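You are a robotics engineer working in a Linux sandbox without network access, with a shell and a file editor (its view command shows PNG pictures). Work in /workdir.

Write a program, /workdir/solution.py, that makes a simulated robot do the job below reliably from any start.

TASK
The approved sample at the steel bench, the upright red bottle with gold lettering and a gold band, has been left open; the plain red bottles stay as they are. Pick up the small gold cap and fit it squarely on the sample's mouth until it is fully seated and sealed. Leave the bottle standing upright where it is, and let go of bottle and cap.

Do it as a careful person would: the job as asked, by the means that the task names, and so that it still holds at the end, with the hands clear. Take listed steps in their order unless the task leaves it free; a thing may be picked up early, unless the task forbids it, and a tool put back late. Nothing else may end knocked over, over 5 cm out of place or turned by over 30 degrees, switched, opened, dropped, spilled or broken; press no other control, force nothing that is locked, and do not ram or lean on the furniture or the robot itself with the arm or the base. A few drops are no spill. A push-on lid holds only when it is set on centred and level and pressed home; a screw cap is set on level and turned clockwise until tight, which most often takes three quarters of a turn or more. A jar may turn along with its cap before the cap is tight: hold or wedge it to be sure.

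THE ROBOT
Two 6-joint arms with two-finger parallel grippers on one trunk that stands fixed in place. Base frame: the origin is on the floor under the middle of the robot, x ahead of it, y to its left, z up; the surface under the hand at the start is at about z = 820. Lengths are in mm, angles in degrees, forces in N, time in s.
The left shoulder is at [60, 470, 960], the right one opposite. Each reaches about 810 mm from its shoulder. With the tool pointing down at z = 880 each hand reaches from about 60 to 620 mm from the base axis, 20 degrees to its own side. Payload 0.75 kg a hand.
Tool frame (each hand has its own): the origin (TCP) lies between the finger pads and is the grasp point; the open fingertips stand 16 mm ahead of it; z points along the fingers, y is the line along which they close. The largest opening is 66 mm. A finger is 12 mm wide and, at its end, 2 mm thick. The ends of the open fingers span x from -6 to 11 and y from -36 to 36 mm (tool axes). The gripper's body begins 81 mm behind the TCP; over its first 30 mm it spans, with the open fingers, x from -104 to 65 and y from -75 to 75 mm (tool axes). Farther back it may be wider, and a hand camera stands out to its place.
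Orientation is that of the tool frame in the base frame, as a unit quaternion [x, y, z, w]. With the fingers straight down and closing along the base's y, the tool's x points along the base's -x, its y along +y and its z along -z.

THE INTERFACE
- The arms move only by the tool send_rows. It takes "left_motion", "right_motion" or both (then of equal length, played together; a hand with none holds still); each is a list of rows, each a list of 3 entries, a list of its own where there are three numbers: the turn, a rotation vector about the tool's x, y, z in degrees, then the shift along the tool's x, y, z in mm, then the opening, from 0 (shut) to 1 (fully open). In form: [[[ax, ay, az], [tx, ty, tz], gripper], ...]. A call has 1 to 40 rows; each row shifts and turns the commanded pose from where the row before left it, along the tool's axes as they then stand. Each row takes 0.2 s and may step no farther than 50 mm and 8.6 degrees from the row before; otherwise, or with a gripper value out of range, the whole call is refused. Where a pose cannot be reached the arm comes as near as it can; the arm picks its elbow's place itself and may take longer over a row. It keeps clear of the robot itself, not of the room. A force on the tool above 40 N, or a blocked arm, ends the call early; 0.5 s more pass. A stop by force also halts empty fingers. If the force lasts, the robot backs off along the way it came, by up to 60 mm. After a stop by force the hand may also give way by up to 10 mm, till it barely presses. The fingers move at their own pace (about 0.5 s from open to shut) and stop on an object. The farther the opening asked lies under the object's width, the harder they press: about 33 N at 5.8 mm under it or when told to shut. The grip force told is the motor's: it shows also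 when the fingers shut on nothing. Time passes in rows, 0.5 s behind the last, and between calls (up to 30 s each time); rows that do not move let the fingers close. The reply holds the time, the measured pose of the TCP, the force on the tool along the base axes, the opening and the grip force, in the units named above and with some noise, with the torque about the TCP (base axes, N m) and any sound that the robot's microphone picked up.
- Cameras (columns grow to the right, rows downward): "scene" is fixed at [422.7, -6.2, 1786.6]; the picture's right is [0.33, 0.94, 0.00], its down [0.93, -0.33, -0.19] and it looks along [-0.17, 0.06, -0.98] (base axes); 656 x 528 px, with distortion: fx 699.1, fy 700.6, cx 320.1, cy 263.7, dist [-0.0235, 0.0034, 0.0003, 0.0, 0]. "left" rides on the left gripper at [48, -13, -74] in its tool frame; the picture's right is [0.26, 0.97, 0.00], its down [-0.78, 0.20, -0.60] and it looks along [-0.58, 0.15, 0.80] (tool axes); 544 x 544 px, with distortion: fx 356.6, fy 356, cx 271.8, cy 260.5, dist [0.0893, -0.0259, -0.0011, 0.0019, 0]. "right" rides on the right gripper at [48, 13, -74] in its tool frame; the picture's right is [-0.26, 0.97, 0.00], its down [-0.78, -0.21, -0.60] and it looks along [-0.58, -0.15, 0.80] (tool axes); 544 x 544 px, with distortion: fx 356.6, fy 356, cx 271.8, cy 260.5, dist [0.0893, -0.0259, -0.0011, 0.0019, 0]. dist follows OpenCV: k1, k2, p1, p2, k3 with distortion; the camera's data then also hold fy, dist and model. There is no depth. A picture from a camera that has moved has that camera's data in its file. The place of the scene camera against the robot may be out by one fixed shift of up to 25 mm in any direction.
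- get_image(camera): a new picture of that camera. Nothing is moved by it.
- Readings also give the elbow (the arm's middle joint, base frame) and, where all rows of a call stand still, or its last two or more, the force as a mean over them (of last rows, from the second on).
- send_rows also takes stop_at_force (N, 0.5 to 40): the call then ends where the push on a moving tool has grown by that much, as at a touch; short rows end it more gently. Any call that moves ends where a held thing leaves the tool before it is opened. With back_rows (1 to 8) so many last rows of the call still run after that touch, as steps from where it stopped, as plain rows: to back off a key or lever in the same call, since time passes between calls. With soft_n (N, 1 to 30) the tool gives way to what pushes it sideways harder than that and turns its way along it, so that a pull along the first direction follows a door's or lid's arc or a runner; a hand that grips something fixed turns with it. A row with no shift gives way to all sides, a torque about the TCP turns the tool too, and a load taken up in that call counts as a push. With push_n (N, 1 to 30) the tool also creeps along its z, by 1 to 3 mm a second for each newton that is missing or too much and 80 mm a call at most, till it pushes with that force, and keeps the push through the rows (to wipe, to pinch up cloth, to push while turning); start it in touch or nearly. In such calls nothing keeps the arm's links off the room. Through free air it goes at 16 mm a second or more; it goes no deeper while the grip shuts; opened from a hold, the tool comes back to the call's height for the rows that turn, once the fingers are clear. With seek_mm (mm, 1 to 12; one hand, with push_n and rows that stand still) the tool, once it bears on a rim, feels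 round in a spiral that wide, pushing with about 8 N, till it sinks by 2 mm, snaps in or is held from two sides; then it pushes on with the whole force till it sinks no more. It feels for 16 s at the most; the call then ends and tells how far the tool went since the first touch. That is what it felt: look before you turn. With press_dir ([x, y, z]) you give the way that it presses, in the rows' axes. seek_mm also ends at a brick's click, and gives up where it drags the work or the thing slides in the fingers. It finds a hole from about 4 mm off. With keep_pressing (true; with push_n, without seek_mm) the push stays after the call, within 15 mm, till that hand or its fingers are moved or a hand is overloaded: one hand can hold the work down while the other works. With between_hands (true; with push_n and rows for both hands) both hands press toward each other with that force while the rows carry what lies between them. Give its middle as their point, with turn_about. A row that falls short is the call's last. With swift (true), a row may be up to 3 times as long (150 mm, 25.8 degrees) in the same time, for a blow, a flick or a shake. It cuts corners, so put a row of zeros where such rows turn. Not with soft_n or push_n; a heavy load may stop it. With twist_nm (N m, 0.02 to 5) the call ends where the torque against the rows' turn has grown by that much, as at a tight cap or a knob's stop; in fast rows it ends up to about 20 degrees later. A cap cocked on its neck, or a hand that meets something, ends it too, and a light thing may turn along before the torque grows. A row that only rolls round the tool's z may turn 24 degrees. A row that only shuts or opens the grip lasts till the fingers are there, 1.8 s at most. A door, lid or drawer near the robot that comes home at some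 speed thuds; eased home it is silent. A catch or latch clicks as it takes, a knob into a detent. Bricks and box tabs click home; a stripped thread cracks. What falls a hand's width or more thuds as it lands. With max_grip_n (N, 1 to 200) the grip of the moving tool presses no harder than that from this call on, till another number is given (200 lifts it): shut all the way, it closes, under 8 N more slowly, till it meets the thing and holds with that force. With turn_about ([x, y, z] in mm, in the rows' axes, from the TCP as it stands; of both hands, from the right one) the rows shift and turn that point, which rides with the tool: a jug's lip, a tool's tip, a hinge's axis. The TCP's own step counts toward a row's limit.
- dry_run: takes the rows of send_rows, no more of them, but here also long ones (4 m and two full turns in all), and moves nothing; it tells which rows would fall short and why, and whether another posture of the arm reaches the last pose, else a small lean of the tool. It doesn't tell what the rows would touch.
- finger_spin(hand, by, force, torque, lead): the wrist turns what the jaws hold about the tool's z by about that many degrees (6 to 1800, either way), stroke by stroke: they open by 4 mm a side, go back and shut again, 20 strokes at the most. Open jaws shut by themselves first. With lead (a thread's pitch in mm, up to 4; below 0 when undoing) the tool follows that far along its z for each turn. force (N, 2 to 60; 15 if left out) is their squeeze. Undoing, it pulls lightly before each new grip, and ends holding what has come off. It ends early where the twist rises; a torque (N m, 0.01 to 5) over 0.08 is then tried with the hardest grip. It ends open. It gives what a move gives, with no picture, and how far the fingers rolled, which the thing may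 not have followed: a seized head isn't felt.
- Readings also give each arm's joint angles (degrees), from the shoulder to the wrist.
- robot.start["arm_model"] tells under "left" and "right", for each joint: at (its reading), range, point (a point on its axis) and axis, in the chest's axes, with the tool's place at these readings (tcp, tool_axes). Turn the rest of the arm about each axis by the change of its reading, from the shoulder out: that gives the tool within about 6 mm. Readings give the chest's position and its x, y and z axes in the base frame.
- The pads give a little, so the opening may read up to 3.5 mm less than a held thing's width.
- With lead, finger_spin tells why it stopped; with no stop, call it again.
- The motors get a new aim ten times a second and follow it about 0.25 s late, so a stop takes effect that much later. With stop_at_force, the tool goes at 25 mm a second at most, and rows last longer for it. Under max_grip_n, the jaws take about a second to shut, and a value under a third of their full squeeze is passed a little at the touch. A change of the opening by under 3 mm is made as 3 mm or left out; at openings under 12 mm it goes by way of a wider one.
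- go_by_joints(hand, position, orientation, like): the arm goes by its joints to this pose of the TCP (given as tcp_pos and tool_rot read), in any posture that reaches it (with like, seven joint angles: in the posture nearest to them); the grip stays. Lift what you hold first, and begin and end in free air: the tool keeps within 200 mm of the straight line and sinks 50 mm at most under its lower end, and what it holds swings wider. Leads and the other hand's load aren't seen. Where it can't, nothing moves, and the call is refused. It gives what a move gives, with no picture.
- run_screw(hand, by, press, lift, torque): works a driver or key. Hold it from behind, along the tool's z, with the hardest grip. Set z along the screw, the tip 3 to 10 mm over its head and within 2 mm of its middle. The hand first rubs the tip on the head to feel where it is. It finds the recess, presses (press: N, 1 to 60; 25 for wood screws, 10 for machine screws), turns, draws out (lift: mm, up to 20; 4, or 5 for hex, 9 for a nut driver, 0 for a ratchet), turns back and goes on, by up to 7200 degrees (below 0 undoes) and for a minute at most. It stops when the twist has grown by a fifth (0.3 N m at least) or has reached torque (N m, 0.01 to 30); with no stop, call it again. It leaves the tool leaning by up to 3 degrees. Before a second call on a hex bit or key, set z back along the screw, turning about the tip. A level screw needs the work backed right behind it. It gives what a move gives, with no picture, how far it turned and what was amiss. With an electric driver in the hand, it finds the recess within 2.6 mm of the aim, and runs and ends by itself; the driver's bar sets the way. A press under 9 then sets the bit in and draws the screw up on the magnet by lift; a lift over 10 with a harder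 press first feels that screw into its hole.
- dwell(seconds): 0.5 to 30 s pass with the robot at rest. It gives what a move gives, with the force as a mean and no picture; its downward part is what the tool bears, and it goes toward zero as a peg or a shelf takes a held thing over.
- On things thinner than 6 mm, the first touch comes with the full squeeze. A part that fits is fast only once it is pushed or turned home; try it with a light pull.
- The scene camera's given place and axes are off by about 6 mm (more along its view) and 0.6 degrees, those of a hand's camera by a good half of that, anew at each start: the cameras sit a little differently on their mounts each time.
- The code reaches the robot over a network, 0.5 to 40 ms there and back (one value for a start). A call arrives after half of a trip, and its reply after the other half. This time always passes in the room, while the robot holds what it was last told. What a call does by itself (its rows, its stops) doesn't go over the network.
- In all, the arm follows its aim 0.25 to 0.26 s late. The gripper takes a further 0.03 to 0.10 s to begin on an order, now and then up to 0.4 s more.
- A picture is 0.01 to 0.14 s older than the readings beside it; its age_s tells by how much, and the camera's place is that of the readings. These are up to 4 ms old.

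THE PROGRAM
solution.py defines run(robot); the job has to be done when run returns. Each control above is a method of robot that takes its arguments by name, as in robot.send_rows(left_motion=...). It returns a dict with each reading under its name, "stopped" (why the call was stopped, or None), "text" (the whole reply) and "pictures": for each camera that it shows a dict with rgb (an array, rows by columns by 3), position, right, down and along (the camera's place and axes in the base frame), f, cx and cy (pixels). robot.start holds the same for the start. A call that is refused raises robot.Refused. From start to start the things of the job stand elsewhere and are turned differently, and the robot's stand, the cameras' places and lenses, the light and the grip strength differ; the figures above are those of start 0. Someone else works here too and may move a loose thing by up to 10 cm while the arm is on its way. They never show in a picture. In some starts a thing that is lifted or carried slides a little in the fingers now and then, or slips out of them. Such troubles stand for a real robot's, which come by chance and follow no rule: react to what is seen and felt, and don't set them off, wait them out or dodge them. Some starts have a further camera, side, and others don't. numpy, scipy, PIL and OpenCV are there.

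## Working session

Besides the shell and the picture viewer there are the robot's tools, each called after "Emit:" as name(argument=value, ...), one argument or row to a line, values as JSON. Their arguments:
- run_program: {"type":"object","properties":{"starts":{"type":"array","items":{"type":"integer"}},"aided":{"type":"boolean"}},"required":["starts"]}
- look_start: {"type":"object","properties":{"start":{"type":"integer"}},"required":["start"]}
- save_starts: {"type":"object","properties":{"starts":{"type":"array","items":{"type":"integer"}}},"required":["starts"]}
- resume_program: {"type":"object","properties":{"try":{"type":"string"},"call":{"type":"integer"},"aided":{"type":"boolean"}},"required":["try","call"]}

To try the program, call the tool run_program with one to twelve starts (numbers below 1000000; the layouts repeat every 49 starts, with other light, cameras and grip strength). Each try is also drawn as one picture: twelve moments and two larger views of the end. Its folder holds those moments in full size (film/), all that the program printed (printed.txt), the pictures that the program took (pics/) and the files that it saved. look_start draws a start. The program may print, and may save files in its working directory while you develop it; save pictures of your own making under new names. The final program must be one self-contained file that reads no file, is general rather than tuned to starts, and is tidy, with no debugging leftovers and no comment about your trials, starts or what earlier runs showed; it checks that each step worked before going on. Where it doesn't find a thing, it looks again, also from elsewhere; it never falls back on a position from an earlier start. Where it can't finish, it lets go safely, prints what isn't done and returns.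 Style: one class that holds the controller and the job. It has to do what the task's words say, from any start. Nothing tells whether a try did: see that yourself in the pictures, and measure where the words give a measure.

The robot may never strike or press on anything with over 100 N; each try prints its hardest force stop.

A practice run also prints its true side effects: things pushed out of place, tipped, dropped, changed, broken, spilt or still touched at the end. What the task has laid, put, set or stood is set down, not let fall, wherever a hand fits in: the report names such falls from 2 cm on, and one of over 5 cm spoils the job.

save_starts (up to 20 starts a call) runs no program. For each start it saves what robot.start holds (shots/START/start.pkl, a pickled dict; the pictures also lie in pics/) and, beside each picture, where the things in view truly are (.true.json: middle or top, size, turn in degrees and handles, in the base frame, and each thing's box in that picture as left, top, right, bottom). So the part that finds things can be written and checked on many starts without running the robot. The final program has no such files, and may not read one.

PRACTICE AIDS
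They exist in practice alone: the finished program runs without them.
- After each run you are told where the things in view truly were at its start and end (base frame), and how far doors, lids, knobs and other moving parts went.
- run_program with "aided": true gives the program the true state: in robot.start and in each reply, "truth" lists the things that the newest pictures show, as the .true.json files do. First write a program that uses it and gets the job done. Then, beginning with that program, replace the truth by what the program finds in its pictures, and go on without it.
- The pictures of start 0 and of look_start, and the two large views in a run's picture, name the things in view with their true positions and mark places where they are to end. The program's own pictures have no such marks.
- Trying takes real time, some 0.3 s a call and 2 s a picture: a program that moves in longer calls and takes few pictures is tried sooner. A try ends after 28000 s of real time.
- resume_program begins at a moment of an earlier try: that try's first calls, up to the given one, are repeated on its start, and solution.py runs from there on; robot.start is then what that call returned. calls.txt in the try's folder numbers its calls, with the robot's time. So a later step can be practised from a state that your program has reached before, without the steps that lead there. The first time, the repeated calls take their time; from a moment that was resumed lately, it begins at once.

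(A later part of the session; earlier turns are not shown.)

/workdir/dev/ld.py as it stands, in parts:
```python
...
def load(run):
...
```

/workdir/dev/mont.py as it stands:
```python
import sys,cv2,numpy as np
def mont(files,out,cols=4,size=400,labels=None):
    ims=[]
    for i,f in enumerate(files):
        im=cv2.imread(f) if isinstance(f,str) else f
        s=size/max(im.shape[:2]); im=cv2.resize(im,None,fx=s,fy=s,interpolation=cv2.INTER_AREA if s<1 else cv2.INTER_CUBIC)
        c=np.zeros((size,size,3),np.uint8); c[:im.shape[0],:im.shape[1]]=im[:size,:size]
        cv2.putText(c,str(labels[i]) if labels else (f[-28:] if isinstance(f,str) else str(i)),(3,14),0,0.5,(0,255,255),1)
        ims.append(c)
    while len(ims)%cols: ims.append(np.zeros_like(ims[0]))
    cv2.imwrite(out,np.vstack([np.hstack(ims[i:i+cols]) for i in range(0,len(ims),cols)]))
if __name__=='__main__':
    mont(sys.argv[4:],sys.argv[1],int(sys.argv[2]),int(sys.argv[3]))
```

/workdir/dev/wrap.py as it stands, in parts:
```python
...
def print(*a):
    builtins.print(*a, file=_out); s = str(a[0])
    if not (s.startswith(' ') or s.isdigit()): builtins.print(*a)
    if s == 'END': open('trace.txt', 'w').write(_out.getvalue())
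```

Emit:
run_program(
  starts=[1,8,2,5,22,3,7,9,4],
  aided=true,
)

```text
start 1: the program ran to its end; ended at 96 s after 71 calls; force stops 0; side effects: sample bottle/cap tipped; picture: runs/022_start1/film.png
truly, at the start (base frame, mm): approved sample bottle middle [440.0, -41.0, 942.0], turned -90.0 degrees; bench scale tare button middle [344.0, -96.0, 839.0], slid to -0.0 (shut 0.0, open 2.0); bench scale middle [430.0, -41.0, 829.0], turned -90.0 degrees; gold bottle cap middle [500.0, 159.0, 833.0], turned -90.0 degrees
truly, at the end (base frame, mm): approved sample bottle middle [440.0, -41.0, 942.0], turned -90.0 degrees; bench scale tare button middle [344.0, -96.0, 839.0], slid to -0.0 (shut 0.0, open 2.0); bench scale middle [430.0, -41.0, 829.0], turned -90.0 degrees; gold bottle cap middle [523.0, 138.0, 839.0], turned -129.0 degrees
truly, parts that move: bench scale tare button slides from 0 (shut) to 2 (open) mm: -0 at the start, -0 to -0 on the way, -0 at the end; conveyor main switch turns from 0 (shut) to 90 (open) degrees: 90 at the start, 90 to 90 on the way, 90 at the end; speed dial turns from 0 (shut) to 180 (open) degrees: 90 at the start, 90 to 90 on the way, 90 at the end
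MODE low
ADV cap ([500.0, 159.0, 833.0], 0)
Setback: the cap slipped out of the fingers
ADV cap ([523.0, 138.0, 839.0], 90)
Setback: the cap is not where it was
ADV cap ([523.0, 138.0, 839.0], 90)
Setback: the cap is not where it was
ADV cap ([523.0, 138.0, 839.0], 90)
Setback: the cap is not where it was
ADV cap ([523.0, 138.0, 839.0], 90)
Setback: the cap is not where it was
Not done: the cap is not on the sample.
END t 95.8 calls 72 snapped False dips [] presses 0 TRUE rel [  83.   179.  -220.5] tilt 90 0 maxtilt 0 stops 0

start 8: the program ran to its end; ended at 719 s after 597 calls; force stops 0; side effects: sample bottle/cap tipped; spilled 28 ml or g; something was spilt; picture: runs/022_start8/film.png
truly, at the start (base frame, mm): approved sample bottle middle [340.0, -68.0, 942.0], turned -90.0 degrees; bench scale tare button middle [244.0, -123.0, 839.0], slid to -0.0 (shut 0.0, open 2.0); bench scale middle [330.0, -68.0, 829.0], turned -90.0 degrees; gold bottle cap middle [400.0, 132.0, 833.0], turned -90.0 degrees; gold band decal middle [483.0, -205.0, 820.0], its own corners [[467.0, -131.0, 820.0], [473.0, -281.0, 820.0], [499.0, -280.0, 820.0], [493.0, -130.0, 820.0]], 100% lying open; green rubber squeegee middle [510.0, 242.0, 822.0], turned -102.0 degrees; plain red bottle middle [525.0, 352.0, 924.0], turned -10.0 degrees; steel water bowl middle [585.0, 82.0, 850.0], turned -90.0 degrees; gold band decal middle [526.0, -205.0, 820.0], its own corners [[513.0, -130.0, 820.0], [513.0, -280.0, 820.0], [539.0, -280.0, 820.0], [539.0, -130.0, 820.0]], 100% lying open; film with spare decals middle [528.0, -235.0, 820.0], its own corners [[460.0, -115.0, 820.0], [460.0, -355.0, 820.0], [595.0, -355.0, 820.0], [595.0, -115.0, 820.0]],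 100% lying open
truly, at the end (base frame, mm): approved sample bottle middle [340.0, -68.0, 942.0], turned -90.0 degrees; bench scale tare button middle [244.0, -123.0, 839.0], slid to -0.0 (shut 0.0, open 2.0); bench scale middle [330.0, -68.0, 829.0], turned -90.0 degrees; plain red bottle middle [525.0, 352.0, 924.0], turned -10.0 degrees; gold band decal middle [483.0, -205.0, 820.0], its own corners [[467.0, -131.0, 820.0], [473.0, -281.0, 820.0], [499.0, -280.0, 820.0], [493.0, -130.0, 820.0]], 100% lying open; green rubber squeegee middle [510.0, 242.0, 822.0], turned -102.0 degrees; film with spare decals middle [528.0, -235.0, 820.0], its own corners [[460.0, -115.0, 820.0], [460.0, -355.0, 820.0], [595.0, -355.0, 820.0], [595.0, -115.0, 820.0]], 100% lying open; gold bottle cap middle [493.0, 101.0, 833.0], turned -116.0 degrees; gold band decal middle [526.0, -205.0, 820.0], its own corners [[513.0, -130.0, 820.0], [513.0, -280.0, 820.0], [539.0, -280.0, 820.0], [539.0, -130.0, 820.0]], 100% lying open; gold name decal middle [526.0, -322.0, 820.0], its own corners [[476.0, -307.0, 820.0], [478.0, -343.0, 820.0], [576.0, -338.0, 820.0], [574.0, -302.0, 820.0]], 100% lying open
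truly, parts that move: bench scale tare button slides from 0 (shut) to 2 (open) mm: -0 at the start, -0 to -0 on the way, -0 at the end; conveyor main switch turns from 0 (shut) to 90 (open) degrees: 90 at the start, 90 to 90 on the way, 90 at the end; speed dial turns from 0 (shut) to 180 (open) degrees: 90 at the start, 90 to 90 on the way, 90 at the end; green start key slides from 0 (shut) to 6 (open) mm: -0 at the start, -0 to -0 on the way, -0 at the end; red stop key slides from 0 (shut) to 6 (open) mm: -0 at the start, -0 to -0 on the way, -0 at the end; emergency stop slides from 0 (shut) to 9 (open) mm: 0 at the start, 0 to 0 on the way, 0 at the end
MODE low
ADV cap ([400.0, 132.0, 833.0], 0)
Setback: the cap slipped out of the fingers
ADV cap ([477.0, 114.0, 833.0], 180)
Setback: the cap does not go over the neck
ADV cap ([339.0, -68.0, 1076.0], 179)
Setback: the cap does not go over the neck
ADV cap ([340.0, -68.0, 1076.0], 179)
Setback: the cap does not go over the neck
ADV cap ([339.0, -69.0, 1077.0], 179)
Setback: the cap does not go over the neck
Not done: the cap is not on the sample.
END t 719.4 calls 598 snapped False dips xxxxxxxxxxxxxxxxxxxxxxxx presses 0 TRUE rel [ 153.   169.  -226.5] tilt 180 0 maxtilt 0 stops 0

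start 2: the program ran to its end; ended at 754 s after 607 calls; force stops 0; side effects: sample bottle/cap tipped; picture: runs/022_start2/film.png
truly, at the start (base frame, mm): approved sample bottle middle [390.0, -78.0, 942.0], turned -90.0 degrees; bench scale tare button middle [294.0, -133.0, 839.0], slid to -0.0 (shut 0.0, open 2.0); bench scale middle [380.0, -78.0, 829.0], turned -90.0 degrees; gold bottle cap middle [450.0, 122.0, 833.0], turned -90.0 degrees
truly, at the end (base frame, mm): approved sample bottle middle [391.0, -78.0, 942.0], turned -90.0 degrees; bench scale tare button middle [294.0, -133.0, 839.0], slid to -0.0 (shut 0.0, open 2.0); bench scale middle [380.0, -78.0, 829.0], turned -90.0 degrees; gold bottle cap middle [442.0, 103.0, 833.0], turned -43.0 degrees; plain red bottle middle [575.0, 342.0, 924.0], turned -10.0 degrees; gold band decal middle [533.0, -305.0, 820.0], its own corners [[517.0, -231.0, 820.0], [523.0, -381.0, 820.0], [549.0, -380.0, 820.0], [543.0, -230.0, 820.0]], 100% lying open
truly, parts that move: bench scale tare button slides from 0 (shut) to 2 (open) mm: -0 at the start, -0 to -0 on the way, -0 at the end; conveyor main switch turns from 0 (shut) to 90 (open) degrees: 90 at the start, 90 to 90 on the way, 90 at the end; speed dial turns from 0 (shut) to 180 (open) degrees: 90 at the start, 90 to 90 on the way, 90 at the end; green start key slides from 0 (shut) to 6 (open) mm: -0 at the start, -0 to -0 on the way, -0 at the end; red stop key slides from 0 (shut) to 6 (open) mm: -0 at the start, -0 to -0 on the way, -0 at the end
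MODE top
ADV cap ([450.0, 122.0, 833.0], 0)
Setback: the cap slipped out of the fingers
ADV cap ([435.0, 111.0, 833.0], 180)
Setback: the cap does not go over the neck
ADV cap ([390.0, -78.0, 1074.0], 180)
Setback: the cap does not go over the neck
ADV cap ([391.0, -76.0, 1076.0], 180)
Setback: the cap does not go over the neck
ADV cap ([391.0, -78.0, 1074.0], 180)
Setback: the cap does not go over the neck
Not done: the cap is not on the sample.
END t 754.1 calls 608 snapped False dips xxxxxxxxxxxxxxxxxxxxxxxx presses 0 TRUE rel [  51.   181.  -226.5] tilt 180 0 maxtilt 0 stops 0

start 5: the program ran to its end; ended at 141 s after 115 calls; force stops 0; side effects: none; picture: runs/022_start5/film.png
truly, at the start (base frame, mm): approved sample bottle middle [347.0, -150.0, 942.0], turned -90.0 degrees; bench scale tare button middle [251.0, -205.0, 839.0], slid to -0.0 (shut 0.0, open 2.0); bench scale middle [337.0, -150.0, 829.0], turned -90.0 degrees; plain red bottle middle [532.0, 270.0, 924.0], turned -10.0 degrees; water spray trigger middle [640.0, 635.0, 1000.0], turned to -0.0 degrees (shut 0.0, open 20.0); gold band decal middle [533.0, -255.0, 820.0], its own corners [[517.0, -180.0, 820.0], [523.0, -330.0, 820.0], [549.0, -330.0, 820.0], [543.0, -180.0, 820.0]], 100% lying open; gold bottle cap middle [407.0, 50.0, 833.0], turned -90.0 degrees; gold band decal middle [576.0, -255.0, 820.0], its own corners [[563.0, -180.0, 820.0], [563.0, -330.0, 820.0], [589.0, -330.0, 820.0], [589.0, -180.0, 820.0]], 100% lying open
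truly, at the end (base frame, mm): approved sample bottle middle [347.0, -150.0, 942.0], turned -90.0 degrees; gold bottle cap middle [347.0, -150.0, 1037.0], turned -81.0 degrees; bench scale tare button middle [251.0, -205.0, 839.0], slid to -0.0 (shut 0.0, open 2.0); bench scale middle [337.0, -150.0, 829.0], turned -90.0 degrees; plain red bottle middle [532.0, 270.0, 924.0], turned -10.0 degrees; gold band decal middle [533.0, -255.0, 820.0], its own corners [[517.0, -180.0, 820.0], [523.0, -330.0, 820.0], [549.0, -330.0, 820.0], [543.0, -180.0, 820.0]], 100% lying open; green rubber squeegee middle [517.0, 160.0, 822.0], turned -102.0 degrees
truly, parts that move: bench scale tare button slides from 0 (shut) to 2 (open) mm: -0 at the start, -0 to -0 on the way, -0 at the end; water spray trigger turns from 0 (shut) to 20 (open) degrees: -0 at the start, -0 to -0 on the way, -0 at the end; conveyor main switch turns from 0 (shut) to 90 (open) degrees: 90 at the start, 90 to 90 on the way, 90 at the end; speed dial turns from 0 (shut) to 180 (open) degrees: 90 at the start, 90 to 90 on the way, 90 at the end; green start key slides from 0 (shut) to 6 (open) mm: -0 at the start, -0 to -0 on the way, -0 at the end
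MODE top
ADV cap ([407.0, 50.0, 833.0], 0)
Setback: the cap slipped out of the fingers
ADV cap ([293.0, 16.0, 833.0], 0)
ADV cap ([347.0, -150.0, 1037.0], 0)
Done: the cap is seated on the sample.
END t 141.1 calls 116 snapped True dips O presses 0 TRUE rel [  0.    0.  -22.5] tilt 0 0 maxtilt 0 stops 0

start 22: the program ran to its end; ended at 654 s after 551 calls; force stops 0; side effects: sample bottle/cap tipped; picture: runs/022_start22/film.png
truly, at the start (base frame, mm): approved sample bottle middle [390.0, -21.0, 942.0], turned -90.0 degrees; bench scale tare button middle [294.0, -76.0, 839.0], slid to -0.0 (shut 0.0, open 2.0); bench scale middle [380.0, -21.0, 829.0], turned -90.0 degrees; gold bottle cap middle [450.0, 179.0, 833.0], turned -90.0 degrees; plain red bottle middle [575.0, 399.0, 924.0], turned -10.0 degrees; green rubber squeegee middle [560.0, 289.0, 822.0], turned -102.0 degrees
truly, at the end (base frame, mm): approved sample bottle middle [390.0, -21.0, 942.0], turned -90.0 degrees; gold bottle cap middle [391.0, 195.0, 833.0], turned -118.0 degrees; bench scale tare button middle [294.0, -76.0, 839.0], slid to -0.0 (shut 0.0, open 2.0); bench scale middle [380.0, -21.0, 829.0], turned -90.0 degrees; plain red bottle middle [575.0, 399.0, 924.0], turned -10.0 degrees; gold band decal middle [533.0, -255.0, 820.0], its own corners [[517.0, -181.0, 820.0], [523.0, -331.0, 820.0], [549.0, -330.0, 820.0], [543.0, -180.0, 820.0]], 100% lying open
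truly, parts that move: bench scale tare button slides from 0 (shut) to 2 (open) mm: -0 at the start, -0 to -0 on the way, -0 at the end; conveyor main switch turns from 0 (shut) to 90 (open) degrees: 90 at the start, 90 to 90 on the way, 90 at the end; speed dial turns from 0 (shut) to 180 (open) degrees: 90 at the start, 90 to 90 on the way, 90 at the end; green start key slides from 0 (shut) to 6 (open) mm: -0 at the start, -0 to -0 on the way, -0 at the end; red stop key slides from 0 (shut) to 6 (open) mm: -0 at the start, -0 to -0 on the way, -0 at the end
MODE top
ADV cap ([450.0, 179.0, 833.0], 0)
Setback: the cap slipped out of the fingers
ADV cap ([387.0, 195.0, 833.0], 180)
Setback: the cap does not go over the neck
ADV cap ([391.0, -22.0, 1072.0], 180)
Setback: the cap does not go over the neck
ADV cap ([389.0, -21.0, 1075.0], 180)
Setback: the cap does not go over the neck
ADV cap ([390.0, -21.0, 1076.0], 180)
Setback: the cap does not go over the neck
Not done: the cap is not on the sample.
END t 653.6 calls 552 snapped False dips xxxxxxxxxxxxxxxxxxxxxxxx presses 0 TRUE rel [   1.   216.  -226.5] tilt 180 0 maxtilt 0 stops 0

start 3: the program ran to its end; ended at 713 s after 588 calls; force stops 0; side effects: sample bottle/cap tipped; picture: runs/022_start3/film.png
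truly, at the start (base frame, mm): approved sample bottle middle [338.0, -100.0, 942.0], turned -90.0 degrees; bench scale tare button middle [242.0, -155.0, 839.0], slid to -0.0 (shut 0.0, open 2.0); bench scale middle [328.0, -100.0, 829.0], turned -90.0 degrees; gold bottle cap middle [398.0, 100.0, 833.0], turned -90.0 degrees; plain red bottle middle [523.0, 320.0, 924.0], turned -10.0 degrees; green rubber squeegee middle [508.0, 210.0, 822.0], turned -102.0 degrees; gold band decal middle [533.0, -205.0, 820.0], its own corners [[517.0, -130.0, 820.0], [523.0, -280.0, 820.0], [549.0, -280.0, 820.0], [543.0, -130.0, 820.0]], 100% lying open; steel water bowl middle [583.0, 50.0, 850.0], turned -90.0 degrees
truly, at the end (base frame, mm): approved sample bottle middle [338.0, -100.0, 942.0], turned -90.0 degrees; bench scale tare button middle [242.0, -155.0, 839.0], slid to -0.0 (shut 0.0, open 2.0); bench scale middle [328.0, -100.0, 829.0], turned -90.0 degrees; plain red bottle middle [523.0, 320.0, 924.0], turned -10.0 degrees; gold bottle cap middle [337.0, 60.0, 833.0], turned 75.0 degrees; green rubber squeegee middle [508.0, 210.0, 822.0], turned -102.0 degrees; gold band decal middle [533.0, -205.0, 820.0], its own corners [[517.0, -130.0, 820.0], [523.0, -280.0, 820.0], [549.0, -280.0, 820.0], [543.0, -130.0, 820.0]], 100% lying open
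truly, parts that move: bench scale tare button slides from 0 (shut) to 2 (open) mm: -0 at the start, -0 to -0 on the way, -0 at the end; conveyor main switch turns from 0 (shut) to 90 (open) degrees: 90 at the start, 90 to 90 on the way, 90 at the end; speed dial turns from 0 (shut) to 180 (open) degrees: 90 at the start, 90 to 90 on the way, 90 at the end; green start key slides from 0 (shut) to 6 (open) mm: -0 at the start, -0 to -0 on the way, -0 at the end; red stop key slides from 0 (shut) to 6 (open) mm: -0 at the start, -0 to -0 on the way, -0 at the end; emergency stop slides from 0 (shut) to 9 (open) mm: 0 at the start, 0 to 0 on the way, 0 at the end
MODE near
ADV cap ([398.0, 100.0, 833.0], 0)
Setback: the cap slipped out of the fingers
ADV cap ([329.0, 69.0, 833.0], 180)
Setback: the cap does not go over the neck
ADV cap ([337.0, -101.0, 1077.0], 179)
Setback: the cap does not go over the neck
ADV cap ([338.0, -99.0, 1073.0], 178)
Setback: the cap does not go over the neck
ADV cap ([338.0, -100.0, 1073.0], 180)
Setback: the cap does not go over the neck
Not done: the cap is not on the sample.
END t 712.8 calls 589 snapped False dips xxxxxxxxxxxxxxxxxxxxxxxx presses 0 TRUE rel [  -1.   160.  -226.5] tilt 180 0 maxtilt 0 stops 0

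start 7: the program ran to its end; ended at 221 s after 146 calls; force stops 8, the hardest at 60 N; side effects: sample bottle/cap tipped; picture: runs/022_start7/film.png
truly, at the start (base frame, mm): approved sample bottle middle [340.0, 96.0, 942.0], turned -90.0 degrees; gold bottle cap middle [400.0, 296.0, 833.0], turned -90.0 degrees; bench scale middle [330.0, 96.0, 829.0], turned -90.0 degrees; plain red bottle middle [525.0, 516.0, 924.0], turned -10.0 degrees; bench scale tare button middle [244.0, 41.0, 839.0], slid to -0.0 (shut 0.0, open 2.0); green rubber squeegee middle [510.0, 406.0, 822.0], turned -102.0 degrees; square gold decal middle [441.0, -674.0, 829.0], its own corners [[431.0, -654.0, 833.0], [421.0, -684.0, 827.0], [452.0, -693.0, 826.0], [461.0, -663.0, 831.0]], 100% lying open; square gold decal middle [436.0, -693.0, 827.0], its own corners [[427.0, -672.0, 829.0], [414.0, -701.0, 826.0], [444.0, -714.0, 825.0], [457.0, -685.0, 828.0]], 100% lying open; steel water bowl middle [585.0, 246.0, 850.0], turned -90.0 degrees; gold name decal middle [526.0, -322.0, 820.0], its own corners [[476.0, -307.0, 820.0], [478.0, -343.0, 820.0], [576.0, -337.0, 820.0], [574.0, -301.0, 820.0]], 100% lying open; plain red bottle middle [640.0, 426.0, 924.0], turned -90.0 degrees; clear film sheet middle [514.0, -677.0, 830.0], its own corners [[422.0, -610.0, 842.0], [422.0, -747.0, 825.0], [601.0, -736.0, 825.0], [612.0, -614.0, 841.0]], 100% lying open
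truly, at the end (base frame, mm): approved sample bottle middle [340.0, 96.0, 942.0], turned -90.0 degrees; bench scale middle [330.0, 96.0, 829.0], turned -90.0 degrees; bench scale tare button middle [244.0, 41.0, 839.0], slid to -0.0 (shut 0.0, open 2.0); gold band decal middle [483.0, -205.0, 820.0], its own corners [[467.0, -130.0, 820.0], [473.0, -280.0, 820.0], [499.0, -280.0, 820.0], [493.0, -130.0, 820.0]], 100% lying open; film with spare decals middle [528.0, -235.0, 820.0], its own corners [[461.0, -115.0, 820.0], [460.0, -355.0, 820.0], [595.0, -355.0, 820.0], [596.0, -115.0, 820.0]], 100% lying open; gold name decal middle [526.0, -322.0, 820.0], its own corners [[476.0, -307.0, 820.0], [478.0, -343.0, 820.0], [576.0, -337.0, 820.0], [574.0, -301.0, 820.0]], 100% lying open; gold band decal middle [526.0, -205.0, 820.0], its own corners [[513.0, -130.0, 820.0], [513.0, -280.0, 820.0], [539.0, -280.0, 820.0], [539.0, -130.0, 820.0]], 100% lying open; green rubber squeegee middle [510.0, 406.0, 822.0], turned -102.0 degrees
truly, parts that move: bench scale tare button slides from 0 (shut) to 2 (open) mm: -0 at the start, -0 to -0 on the way, -0 at the end; water spray trigger turns from 0 (shut) to 20 (open) degrees: -0 at the start, -0 to -0 on the way, -0 at the end; emergency stop slides from 0 (shut) to 9 (open) mm: 0 at the start, 0 to 0 on the way, 0 at the end; red stop key slides from 0 (shut) to 6 (open) mm: -0 at the start, -0 to -0 on the way, -0 at the end; green start key slides from 0 (shut) to 6 (open) mm: -0 at the start, -0 to -0 on the way, -0 at the end; speed dial turns from 0 (shut) to 180 (open) degrees: 90 at the start, 90 to 90 on the way, 90 at the end; conveyor main switch turns from 0 (shut) to 90 (open) degrees: 90 at the start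, 90 to 90 on the way, 90 at the end
MODE near
ADV cap ([400.0, 296.0, 833.0], 0)
Setback: the cap slipped out of the fingers
ADV cap ([230.0, 404.0, 833.0], 180)
Setback: the right arm does not get where it is sent
ADV cap ([230.0, 404.0, 833.0], 180)
Setback: the right arm does not get where it is sent
ADV cap ([230.0, 404.0, 833.0], 180)
Setback: the right arm does not get where it is sent
ADV cap ([230.0, 404.0, 833.0], 180)
Setback: the right arm does not get where it is sent
Not done: the cap is not on the sample.
END t 220.5 calls 147 snapped False dips [] presses 0 TRUE rel [-110.   308.  -226.5] tilt 180 0 maxtilt 0 stops 8

start 9: the program ran to its end; ended at 122 s after 96 calls; force stops 0; side effects: none; picture: runs/022_start9/film.png
truly, at the start (base frame, mm): approved sample bottle middle [440.0, -74.0, 942.0], turned -90.0 degrees; bench scale tare button middle [344.0, -129.0, 839.0], slid to -0.0 (shut 0.0, open 2.0); bench scale middle [430.0, -74.0, 829.0], turned -90.0 degrees; gold bottle cap middle [500.0, 126.0, 833.0], turned -90.0 degrees
truly, at the end (base frame, mm): approved sample bottle middle [440.0, -74.0, 942.0], turned -90.0 degrees; gold bottle cap middle [440.0, -74.0, 1037.0], turned -107.0 degrees; bench scale tare button middle [344.0, -129.0, 839.0], slid to -0.0 (shut 0.0, open 2.0); bench scale middle [430.0, -74.0, 829.0], turned -90.0 degrees
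truly, parts that move: bench scale tare button slides from 0 (shut) to 2 (open) mm: -0 at the start, -0 to -0 on the way, -0 at the end; conveyor main switch turns from 0 (shut) to 90 (open) degrees: 90 at the start, 90 to 90 on the way, 90 at the end; speed dial turns from 0 (shut) to 180 (open) degrees: 90 at the start, 90 to 90 on the way, 90 at the end; green start key slides from 0 (shut) to 6 (open) mm: -0 at the start, -0 to -0 on the way, -0 at the end
MODE hover
ADV cap ([500.0, 126.0, 833.0], 0)
Setback: the cap slipped out of the fingers
ADV cap ([446.0, -77.0, 1052.0], 27)
ADV cap ([440.0, -74.0, 1037.0], 0)
Done: the cap is seated on the sample.
END t 121.5 calls 97 snapped True dips [] presses 1 TRUE rel [  0.    0.  -22.5] tilt 0 0 maxtilt 0 stops 0

start 4: the program ran to its end; ended at 78 s after 63 calls; force stops 0; side effects: none; picture: runs/022_start4/film.png
truly, at the start (base frame, mm): approved sample bottle middle [340.0, -98.0, 942.0], turned -90.0 degrees; bench scale tare button middle [244.0, -153.0, 839.0], slid to -0.0 (shut 0.0, open 2.0); bench scale middle [330.0, -98.0, 829.0], turned -90.0 degrees; gold bottle cap middle [400.0, 102.0, 833.0], turned -90.0 degrees; plain red bottle middle [525.0, 322.0, 924.0], turned -10.0 degrees; gold band decal middle [483.0, -255.0, 820.0], its own corners [[467.0, -181.0, 820.0], [473.0, -331.0, 820.0], [499.0, -330.0, 820.0], [493.0, -180.0, 820.0]], 100% lying open; green rubber squeegee middle [510.0, 212.0, 822.0], turned -102.0 degrees; gold band decal middle [526.0, -255.0, 820.0], its own corners [[513.0, -180.0, 820.0], [513.0, -330.0, 820.0], [539.0, -330.0, 820.0], [539.0, -180.0, 820.0]], 100% lying open; film with spare decals middle [528.0, -285.0, 820.0],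 its own corners [[460.0, -165.0, 820.0], [460.0, -405.0, 820.0], [595.0, -405.0, 820.0], [595.0, -165.0, 820.0]], 100% lying open
truly, at the end (base frame, mm): approved sample bottle middle [340.0, -98.0, 942.0], turned -90.0 degrees; gold bottle cap middle [340.0, -98.0, 1037.0], turned -107.0 degrees; bench scale tare button middle [244.0, -153.0, 839.0], slid to -0.0 (shut 0.0, open 2.0); bench scale middle [330.0, -98.0, 829.0], turned -90.0 degrees; plain red bottle middle [525.0, 322.0, 924.0], turned -10.0 degrees; gold band decal middle [483.0, -255.0, 820.0], its own corners [[467.0, -181.0, 820.0], [473.0, -331.0, 820.0], [499.0, -330.0, 820.0], [493.0, -180.0, 820.0]], 100% lying open; gold band decal middle [526.0, -255.0, 820.0], its own corners [[513.0, -180.0, 820.0], [513.0, -330.0, 820.0], [539.0, -330.0, 820.0], [539.0, -180.0, 820.0]], 100% lying open; film with spare decals middle [528.0, -285.0, 820.0], its own corners [[460.0, -165.0, 820.0], [460.0, -405.0, 820.0], [595.0, -405.0, 820.0], [595.0, -165.0, 820.0]], 100% lying open; green rubber squeegee middle [510.0, 212.0, 822.0], turned -102.0 degrees; gold name decal middle [526.0, -372.0, 820.0], its own corners [[476.0, -357.0, 820.0], [478.0, -393.0, 820.0], [576.0, -388.0, 820.0], [574.0, -352.0, 820.0]], 100% lying open
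truly, parts that move: bench scale tare button slides from 0 (shut) to 2 (open) mm: -0 at the start, -0 to -0 on the way, -0 at the end; conveyor main switch turns from 0 (shut) to 90 (open) degrees: 90 at the start, 90 to 90 on the way, 90 at the end; speed dial turns from 0 (shut) to 180 (open) degrees: 90 at the start, 90 to 90 on the way, 90 at the end; green start key slides from 0 (shut) to 6 (open) mm: -0 at the start, -0 to -0 on the way, -0 at the end; red stop key slides from 0 (shut) to 6 (open) mm: -0 at the start, -0 to -0 on the way, -0 at the end; emergency stop slides from 0 (shut) to 9 (open) mm: 0 at the start, 0 to 0 on the way, 0 at the end
MODE moved
ADV cap ([400.0, 102.0, 833.0], 0)
ADV cap ([340.0, -98.0, 1037.0], 0)
Done: the cap is seated on the sample.
END t 77.6 calls 64 snapped True dips O presses 0 TRUE rel [  0.    0.  -22.5] tilt 0 0 maxtilt 0 stops 0
```

View /workdir/runs/022_start7/film.png

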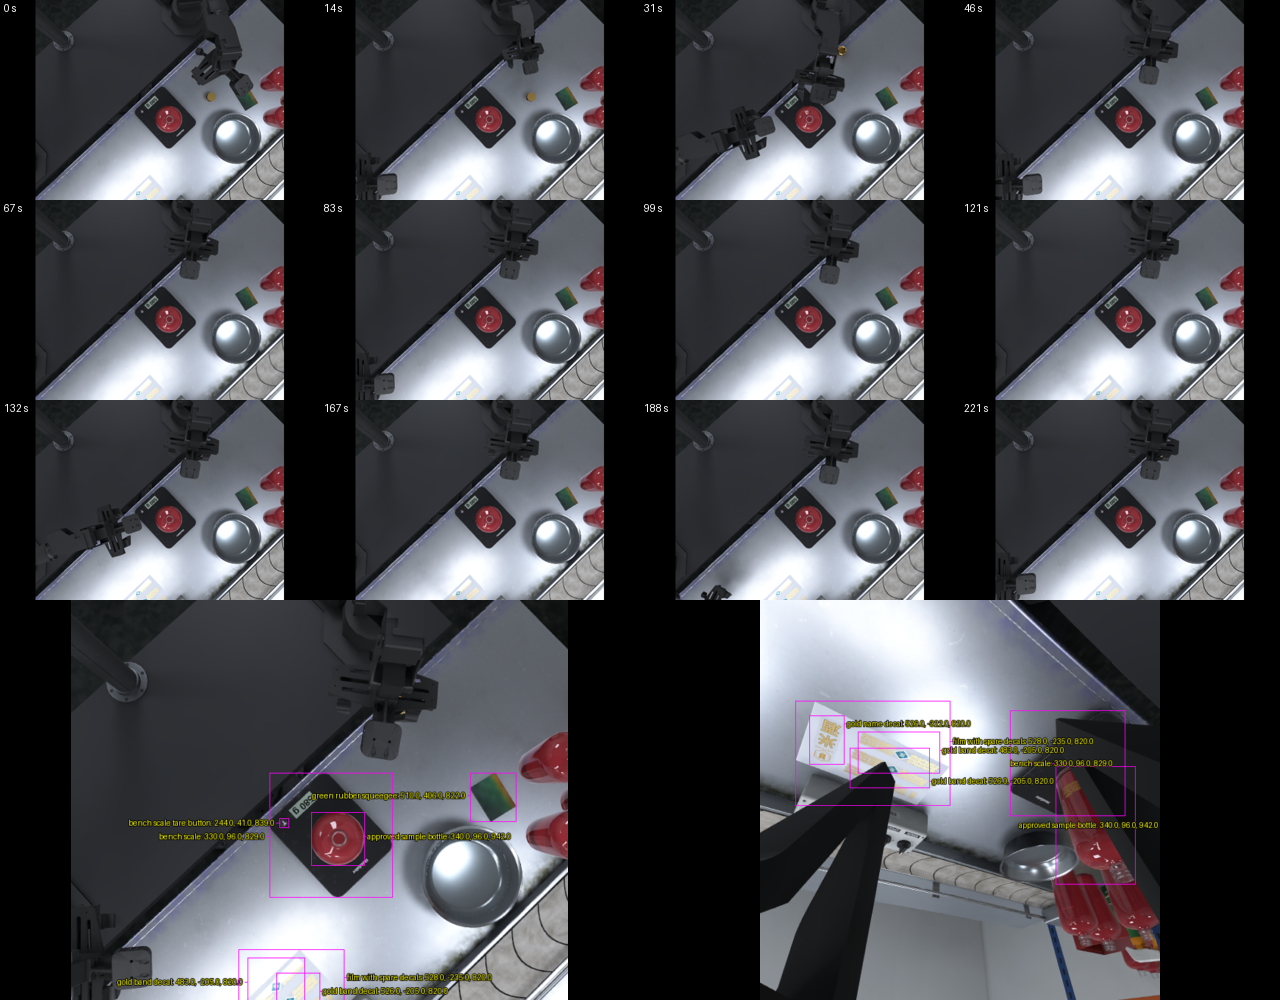

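```bash
cd /workdir && python dev/ld.py runs/022_start7 18 62 | cut -c1-220; python - <<'E'
import pickle
s=pickle.load(open('/workdir/shots/0/start.pkl','rb'))
print(s['arm_model']['left'])
E
```

```text
   18 l gold [399.6 288.7 1083.7] ax[-0.0 -0.8] 0.77
19 l move<set_on [302.7 144.7 1097.8] F[-5 9 -4] L-2 w35 lag[-0.1 0.1 -1.0 -0.2 -0.3 0.0] T[-40.0 53.0 30.5] 2 0
20 r move<travel [252.0 -39.1 1110.1] F[-6 -15 -7] L-2 w66 lag[0.2 -0.2 -0.5 0.1 -0.6 0.3] T[-40.0 53.0 30.5] 2 0
21 l drop<centre [303.1 144.2 1098.6] F[-6 11 -8] L-4 w0 lag[-0.1 0.0 -0.8 -0.2 -0.3 -0.1] T[-110.0 308.0 -226.5] 180 0 heard: thud
22 l let_go<stand_clear [303.0 144.2 1098.5] F[-2 1 -4] L-2 w0 lag[0.0 -0.7 -0.4 -0.2 -0.1 0.2] T[-110.0 308.0 -226.5] 180 0
23 l set_opening<let_go [302.8 144.1 1098.5] F[1 -1 2] L1 w66 lag[-0.0 -0.7 -0.5 -0.1 -0.0 0.3] T[-110.0 308.0 -226.5] 180 0
24 l move<let_go [304.0 145.1 1133.4] F[-7 11 -11] L-5 w66 lag[-0.1 0.1 -1.0 -0.2 0.1 -0.1] T[-110.0 308.0 -226.5] 180 0
25 l move<travel [233.4 264.1 1141.0] F[0 -2 -10] L-10 w66 lag[-0.1 -1.2 -1.1 -0.0 0.3 0.2] T[-110.0 308.0 -226.5] 180 0
26 r move<travel [231.7 -263.3 1141.2] F[6 9 6] L0 w66 lag[-0.4 -1.0 -0.1 -0.1 0.3 0.4] T[-110.0 308.0 -226.5] 180 0
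28 r move<travel [262.6 -26.7 1096.0] F[-7 -14 -7] L-3 w66 lag[0.2 -0.1 -0.9 -0.1 -0.2 0.0] T[-110.0 308.0 -226.5] 180 0
   29 r red [341.9 95.7 1044.8] ax[-0.8 0.2] 0.82
   29 r red [341.9 95.7 1044.6] ax[-0.8 0.2] 0.82
   29 r red [341.8 95.7 1044.8] ax[-0.8 0.2] 0.82
   29 r red [341.9 95.8 1044.7] ax[-0.8 0.3] 0.82
   29 r gold [339.8 99.2 1024.6] ax[1.2 0.7] 0.12
   29 r gold [349.8 91.0 1040.4] ax[-1.0 -3.3] 0.16
   capped False square False lettering 0.154
31 r move<travel [232.8 -263.9 1141.1] F[6 9 6] L0 w66 lag[-0.2 -1.3 0.1 -0.1 -0.2 0.3] T[-110.0 308.0 -226.5] 180 0
32 l move<travel [233.0 262.6 1140.8] F[-7 8 -12] L-3 w66 lag[-0.1 0.3 -1.0 -0.1 0.3 0.1] T[-110.0 308.0 -226.5] 180 0
34 r move<travel [234.1 -264.0 1141.3] F[-7 -8 -11] L-2 w66 lag[0.1 0.2 -0.7 0.0 0.1 -0.2] T[-110.0 308.0 -226.5] 180 0
36 r move<travel [353.0 -357.2 1110.2] F[10 5 8] L2 w66 lag[-0.1 -1.1 -0.0 0.2 -0.3 0.0] T[-110.0 308.0 -226.5] 180 0
37 r move<travel [353.4 -357.2 903.2] F[-0 2 8] L7 w66 lag[0.2 0.3 0.1 0.3 -0.4 -0.4] T[-110.0 308.0 -226.5] 180 0
   38 r gold [513.2 -316.5 811.1] ax[-2.8 -4.0] 0.32
   38 r gold [519.3 -314.2 825.7] ax[1.2 -0.2] 0.19
39 r move<rise [352.3 -356.9 1110.5] F[1 -1 -8] L-6 w66 lag[-0.0 -1.0 -0.8 0.0 -0.0 0.3] T[-110.0 308.0 -226.5] 180 0
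40 r move<travel [234.9 -262.9 1140.0] F[-5 -8 -11] L-4 w66 lag[-0.0 0.2 -0.7 -0.0 0.2 0.7] T[-110.0 308.0 -226.5] 180 0
41 l move<travel [310.5 378.1 1134.9] F[-8 1 -6] L-2 w66 lag[0.2 0.2 -0.8 0.0 -0.1 -0.2] T[-110.0 308.0 -226.5] 180 0
43 l move<travel [232.4 262.4 1142.1] F[6 -5 4] L-3 w66 lag[-0.1 -1.2 -0.2 0.2 -0.5 -0.1] T[-110.0 308.0 -226.5] 180 0
44 r move<travel [312.7 -375.1 1139.6] F[-9 -3 -9] L-2 w66 lag[-0.3 0.2 -0.8 -0.1 0.1 0.2] T[-110.0 308.0 -226.5] 180 0
46 r move<travel [347.9 -359.9 902.3] F[0 1 8] L6 w66 lag[0.3 0.3 -0.1 -0.1 -0.4 -0.1] T[-110.0 308.0 -226.5] 180 0
   47 r gold [514.4 -316.0 809.2] ax[-0.7 -5.0] 0.32
   47 r gold [526.2 -312.9 821.3] ax[0.9 0.0] 0.19
48 r move<rise [347.0 -359.6 1111.4] F[1 1 -6] L-6 w66 lag[0.1 -1.0 -0.6 0.1 -0.3 -0.3] T[-110.0 308.0 -226.5] 180 0
49 r move<travel [235.4 -262.7 1139.2] F[-4 -8 -11] L-4 w66 lag[0.1 0.0 -0.5 0.2 -0.0 0.5] T[-110.0 308.0 -226.5] 180 0
50 r move<travel [498.4 -320.5 1107.9] F[-12 -4 -6] L-2 w66 lag[-0.1 -0.2 -0.5 0.2 -0.4 -0.1] T[-110.0 308.0 -226.5] 180 0
51 r move<travel [571.6 -298.1 897.5] F[-10 -4 4] L2 w66 lag[-0.1 -0.3 -0.3 -0.0 -0.6 -0.1] T[-110.0 308.0 -226.5] 180 0
   52 r gold [782.6 -278.3 815.6] ax[6.0 3.6] 0.48
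   52 r gold [778.2 -273.0 837.8] ax[-0.6 -0.2] 0.07
53 r Jsend_by_joints<move [592.8 -293.5 893.4] F[-2 0 7] L7 w66 lag[-3.5 17.4 -15.2 -3.8 -33.0 1.3] T[-110.0 308.0 -226.5] 180 0 stops so far: 1, the hardest at 57 N stopped (right hand): the force on the tool passed its
54 r Jsend_by_joints<move [594.1 -293.0 894.1] F[-7 -1 2] L2 w66 lag[-3.6 17.4 -15.0 -6.6 -32.7 1.2] T[-110.0 308.0 -226.5] 180 0 stops so far: 2, the hardest at 57 N stopped (right hand): the force on the tool passed it
55 r move<rise [518.4 -317.9 1112.4] F[2 -1 -8] L-8 w66 lag[0.1 -1.0 -0.8 0.8 0.4 -0.7] T[-110.0 308.0 -226.5] 180 0 stops so far: 2, the hardest at 57 N
56 r move<travel [229.6 -265.9 1141.3] F[9 8 7] L0 w66 lag[-0.7 0.4 -1.4 0.8 1.2 0.7] T[-110.0 308.0 -226.5] 180 0 stops so far: 2, the hardest at 57 N
58 r move<travel [258.3 -29.3 1096.0] F[-6 -16 -7] L-3 w66 lag[-0.8 1.9 -3.3 1.0 1.2 1.1] T[-110.0 308.0 -226.5] 180 0 stops so far: 2, the hardest at 57 N
   59 r red [341.4 94.3 1045.6] ax[-0.9 0.0] 0.81
   59 r red [341.4 94.4 1045.6] ax[-0.9 0.1] 0.81
   59 r red [341.3 94.2 1045.7] ax[-1.0 0.0] 0.81
   59 r red [341.2 94.2 1045.5] ax[-1.0 -0.0] 0.81
   59 r gold [337.9 96.5 1025.7] ax[-0.8 5.1] 0.12
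   59 r gold [345.5 87.9 1041.4] ax[1.3 -1.2] 0.15
   capped False square False lettering 0.159
61 r move<travel [230.7 -264.4 1143.1] F[6 10 8] L1 w66 lag[-1.3 0.5 -1.3 1.1 1.0 1.3] T[-110.0 308.0 -226.5] 180 0 stops so far: 2, the hardest at 57 N
{'at': [59.87, 16.78, 0.0, 49.03, 0.01, 114.92, 59.78], 'range': [[-175.0, 175.0], [-104.0, 70.0], [0.0, 0.0], [2.0, 178.0], [-175.0, 175.0], [-105.0, 126.0], [-175.0, 175.0]], 'point': [[60.0, 470.0, -48.1], [60.0, 470.0, 0.0], [60.0, 470.0, 0.0], [132.1, 345.8, 270.0], [223.7, 188.0, 352.0], [269.5, 109.1, 392.9], [268.8, 110.2, 288.2]], 'axis': [[0.0, 0.0, -1.0], [0.8649, 0.502, 0.0], [0.0, 0.0, 0.0], [0.8649, 0.502, 0.0], [-0.4579, 0.789, -0.4097], [0.8649, 0.5019, -0.0001], [0.0065, -0.0111, 0.9999]], 'slides': [False, False, False, False, False, False, False], 'tcp': [268.2, 111.3, 193.2], 'tool_axes': [[-1.0, 0.0008, 0.0058], [0.0008, 0.9999, 0.0111], [-0.0058, 0.0111, -0.9999]]}
```

```bash
cd /workdir && python dev/ld.py runs/022_start8 15 50 | cut -c1-200 | grep -v " red "; cat dev/show.py; cat dev/crop.py; cat dev/ld.py | head -40
```

```text
15 l move<pick [406.2 135.3 844.9] F[-6 7 5] L3 w66 lag[-0.1 -0.0 -0.7 0.1 -0.4 0.1] T[60.0 200.0 -226.5] 0 0
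16 l set_opening<pick [407.0 135.2 845.1] F[-3 6 4] L2 w35 lag[0.1 -0.1 -0.6 0.2 -0.3 -0.4] T[61.0 201.0 -225.5] 0 0
17 l Jsend_by_joints<move [407.4 135.5 961.1] F[1 1 -9] L-8 w33 lag[-0.1 -2.0 -0.8 0.3 0.2 0.0] T[60.0 204.0 -110.5] 3 0
18 l drop<rise [407.1 135.5 962.7] F[3 -1 -8] L-7 w0 lag[-0.1 -1.8 -0.6 -0.2 -0.2 0.0] T[137.0 182.0 -226.5] 180 0 heard: thud
19 l Jsend_by_joints<let_go [407.3 135.8 962.5] F[1 0 -2] L-2 w0 lag[0.0 -1.0 -0.3 0.2 -0.1 -0.2] T[137.0 182.0 -226.5] 180 0
20 l set_opening<let_go [407.0 135.5 962.5] F[1 -1 -1] L-1 w66 lag[-0.0 -1.0 -0.3 -0.1 -0.2 -0.0] T[137.0 182.0 -226.5] 180 0
21 l Jsend_by_joints<move [405.9 135.1 996.6] F[1 -1 -9] L-8 w66 lag[0.0 -1.9 -0.9 -0.4 0.2 0.2] T[137.0 182.0 -226.5] 180 0
22 l move<rise [404.9 137.2 1112.6] F[-0 -1 -8] L-7 w66 lag[-0.1 -1.4 -1.0 0.2 0.0 -0.0] T[137.0 182.0 -226.5] 180 0
23 l move<travel [235.7 264.7 1142.5] F[1 0 -7] L-6 w66 lag[-0.6 -1.3 -0.7 -0.6 0.1 0.7] T[137.0 182.0 -226.5] 180 0
25 r move<travel [248.8 -157.7 1097.5] F[1 -2 6] L5 w66 lag[-0.0 0.1 0.1 -0.3 -0.8 0.3] T[137.0 182.0 -226.5] 180 0
   26 r gold [346.8 -66.9 1015.9] ax[-1.5 5.9] 0.10
   26 r gold [325.0 -69.5 1027.9] ax[-4.4 5.3] 0.06
   capped False square False lettering 0.165
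28 r move<travel [233.5 -263.0 1140.5] F[1 2 -8] L-8 w66 lag[-0.3 -1.3 -0.7 -0.1 0.1 0.4] T[137.0 182.0 -226.5] 180 0
29 l move<travel [363.7 205.5 1108.6] F[-9 8 -7] L-3 w66 lag[0.3 -0.2 -0.9 0.1 0.0 -0.2] T[137.0 182.0 -226.5] 180 0
30 l move<travel [363.9 210.1 899.9] F[1 -1 6] L5 w66 lag[-0.2 -0.2 -0.2 -0.2 0.0 0.3] T[137.0 182.0 -226.5] 180 0
   31 l gold [478.3 119.7 823.3] ax[2.3 -1.4] 0.70
   31 l gold [476.4 122.1 851.8] ax[2.3 -2.6] 0.18
32 l Jsend_by_joints<move [435.8 154.2 880.9] F[2 -1 6] L5 w66 lag[-0.1 -0.2 0.1 -0.2 -0.4 0.5] T[137.0 182.0 -226.5] 180 0
   33 l gold [481.3 119.4 821.8] ax[0.2 2.6] 0.76
   33 l gold [483.6 122.6 850.6] ax[-3.1 -0.9] 0.21
34 l Jsend_by_joints<move [466.2 129.8 857.8] F[-9 7 4] L2 w66 lag[0.2 -0.0 -0.8 0.1 -0.6 -0.3] T[137.0 182.0 -226.5] 180 0
   35 l gold [480.5 117.5 821.6] ax[-0.0 2.8] 0.73
   35 l gold [483.3 119.5 850.2] ax[-2.4 1.6] 0.34
36 l Jsend_by_joints<move [481.1 117.8 843.9] F[-9 6 4] L1 w66 lag[0.1 -0.2 -1.0 -0.0 0.1 -0.3] T[137.0 182.0 -226.5] 180 0
37 l set_opening<pick [481.6 116.5 844.2] F[-8 8 3] L1 w35 lag[0.1 -0.3 -0.6 0.1 -0.3 0.0] T[137.0 181.0 -225.5] 180 0
38 l Jsend_by_joints<move [483.8 116.4 1103.0] F[1 -1 -7] L-7 w34 lag[-0.0 -2.2 -0.8 -0.1 -0.0 -0.2] T[138.0 185.0 32.5] 175 0
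   39 l gold [478.4 120.4 1080.2] ax[1.3 -2.5] 0.76
40 l move<set_on [316.6 -13.8 1098.9] F[-2 5 -2] L1 w33 lag[-0.1 -0.4 -0.3 0.2 -0.2 -0.2] T[-28.0 58.0 26.5] 177 0
41 l move<set_on [320.2 -18.9 1082.6] F[-8 12 -5] L-1 w33 lag[0.0 -0.4 -0.6 0.0 -0.3 0.1] T[-25.0 54.0 10.5] 175 0
42 r move<travel [250.1 -173.3 1093.7] F[0 -1 6] L5 w66 lag[0.2 0.0 0.1 -0.1 -0.4 -0.2] T[-25.0 54.0 10.5] 175 0
   43 l gold [315.2 -11.5 1059.8] ax[3.2 -2.7] 0.74
   44 r gold [314.9 -18.8 1043.2] ax[1.6 -2.9] 0.62
  CMP [-29.5 52.0 10.7] [1.4 -4.5] T[-25.0 54.0 10.5] 175 0
45 l move<centre [348.2 -70.6 1085.4] F[-10 14 -4] L-1 w33 lag[0.2 -0.5 -0.6 0.0 -0.5 -0.0] T[3.0 1.0 12.5] 180 0
46 l move<centre [349.7 -70.1 1086.0] F[7 -12 3] L1 w33 lag[0.2 -1.9 -0.2 0.2 0.0 0.0] T[4.0 1.0 13.5] 180 0
47 l move<centre [350.3 -69.2 1084.5] F[7 -16 4] L-0 w33 lag[0.1 -2.2 -0.1 0.0 -0.1 0.1] T[5.0 2.0 11.5] 180 0
48 l move<centre [349.9 -69.7 1085.1] F[4 -4 -5] L-7 w33 lag[-0.1 -2.5 -0.6 0.1 -0.1 0.1] T[4.0 1.0 12.5] 180 0
49 l move<centre [349.4 -68.5 1087.2] F[5 -8 -3] L-4 w33 lag[0.2 -2.5 -0.2 -0.1 -0.2 0.0] T[4.0 3.0 14.5] 180 0
from ld import *
import main as M
from mont import mont
def view(L,n):
    J=L[0].get('J')
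    if J is None or J.n>=n:
        J=L[0]['J']=M.CapFitter.__new__(M.CapFitter);J.arms={h:M.SimpleNamespace(darkness=0.) for h in M.HANDS};J.reading=L[0];J.n=0
        d=os.path.dirname(next(r['file'] for r in L if 'file' in r))
        for h in M.HANDS:
            for p,rd in [(dict(L[0]['pics'][h],rgb=cv2.imread(d+'/000_%s.png'%h)[...,::-1]),L[0])]+[(picture(r),r['reading']) for r in L if r['tag']=='pic' and h in r['pics']][:1]:
                J.reading=rd;J.align(h,M.make_view(p))
    r=L[n];p=picture(r);c,=r['pics'];J.n=0
    J.reading=r['reading'];J.robot=M.SimpleNamespace(get_image=lambda camera:{'pictures':{camera:p}})
    return J.look(c)
def draw(v,fits,z=1):
    im=np.clip(v.rgb[...,::-1]+v.fingers[...,None]*[60,0,0],0,255).astype(np.uint8);im=cv2.resize(im,None,fx=z,fy=z,interpolation=cv2.INTER_CUBIC)
    for solid,o in fits:
        P=(M.neck_lines(v,o['origin'],o['axis'],6) if solid=='neck' else M.contour(v,M.CAP if solid=='gold' else M.BOTTLE,o['origin'],o['axis']))[0]
        for p in M.project(v,P): cv2.circle(im,tuple(int(round(((a+.5)*z-.5)*8)) for a in p),7,(0,255,0),-1,cv2.LINE_AA,3)
    return im
if __name__=='__main__':
    L,F=load(sys.argv[1]);ns=[int(a) for a in sys.argv[2:]] or sorted({f['n'] for f in F})
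    ims=[draw(view(L,n),[(f['solid'],f['out']) for f in F if f['n']==n]) for n in ns]
    mont(ims,'dev/m1.png',min(4,len(ns)),480 if len(ns)>3 else 544,ns)
from show import *
if __name__=='__main__':
    ims=[];labels=[]
    for arg in sys.argv[1:]:
        run,ns=arg.split(':');L,F=load('runs/'+run)
        for n in map(int,ns.split(',')):
            v=view(L,n);fs=[(f['solid'],f['out']) for f in F if f['n']==n]
            c=M.project(v,fs[-1][1]['origin']+[0,0,10]);d=np.linalg.norm(fs[-1][1]['origin']-v.origin);h=int(50*356/d);z=max(1,int(round(200/h)))
            for k in ([],fs):
                im=draw(v,k,z);im=cv2.copyMakeBorder(im,h*z,h*z,h*z,h*z,cv2.BORDER_CONSTANT)
                x,y=(c*z).astype(int);ims.append(cv2.resize(im[y:y+2*h*z,x:x+2*h*z],(400,400)));labels.append('%s:%d'%(run[4:],n))
    mont(ims,'dev/m1.png',min(4,len(ims)) if len(ims)!=6 else 6,400 if len(ims)!=6 else 320,labels)
import sys,pickle,glob,cv2,os
sys.path.insert(0,os.path.dirname(__file__))
import numpy as np
np.set_printoptions(precision=1,suppress=True,linewidth=220)
def load(run):
    L,F=pickle.load(open(run+'/log.pkl','rb'))[:2]
    files=sorted(f for f in glob.glob(run+'/pics/*.png') if not os.path.basename(f).startswith('000_'))
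    P=[r for r in L if r['tag']=='pic']
    for r,f in zip(P,files): r['file']=f
    last=None
    for r in L:
        if 'left_tcp_pos' in r: last=r
        r['reading']=last
    return L,F
def picture(r):
    (c,p),=r['pics'].items();assert r['file'].endswith(c+'.png')
    return dict(p,rgb=cv2.imread(r['file'])[...,::-1])
def rel(r):
    if not(r['cap'] and r['bot']): return np.zeros(3)
    return np.array(r['cap']['centre'])-r['bot']['centre']-[0,0,117.5]
def load_(r,h):
    l=np.array(r[h+'_tcp_pos'])-[60,470 if h=='left' else -470,960]
    return (np.cross(l,r[h+'_force'])+1000*np.array(r[h+'_ft_torque']))@np.cross(l,[0,0,1])/(l[:2]@l[:2])
def s(a,f='%.1f'): return '['+' '.join(f%x for x in a)+']'
if __name__=='__main__':
    L,F=load(sys.argv[1]);a=int(sys.argv[2]) if len(sys.argv)>2 else 1;b=int(sys.argv[3]) if len(sys.argv)>3 else None
    for r in L[a:b]:
        tr='T'+s(rel(r))+' %s %s'%(r['cap']['tilt'],r['bot']['tilt']) if r['cap'] and r['bot'] else ''
        if 'hand' in r:
            h=r['hand'];ex=[l for l in r['text'].split('\n') if not l.startswith(('t:','left','right','chest'))]
            print(r['n'],h[0],'<'.join(r['tag'].split('<')[:2]),s(r[h+'_tcp_pos']),'F'+s(r[h+'_force'],'%.0f'),'L%.0f'%load_(r,h),'w%.0f'%r[h+'_gripper_width'],'lag'+s(r['aim']-r['q']),tr,*[e[:150] for e in ex])
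        for f in F:
            if f['n']==r['n']: print('  ',r['n'],f['cam'][0],f['solid'],s(f['out']['origin']),'ax'+s(np.degrees(f['out']['axis'][:2])),'%.2f'%f['out']['support'])
        if 'note' in r: print('  ',r['note'])
        if 'gap' in r: print('  CMP',s(r['gap']),s(np.degrees(r['axis'][:2])),tr)
```

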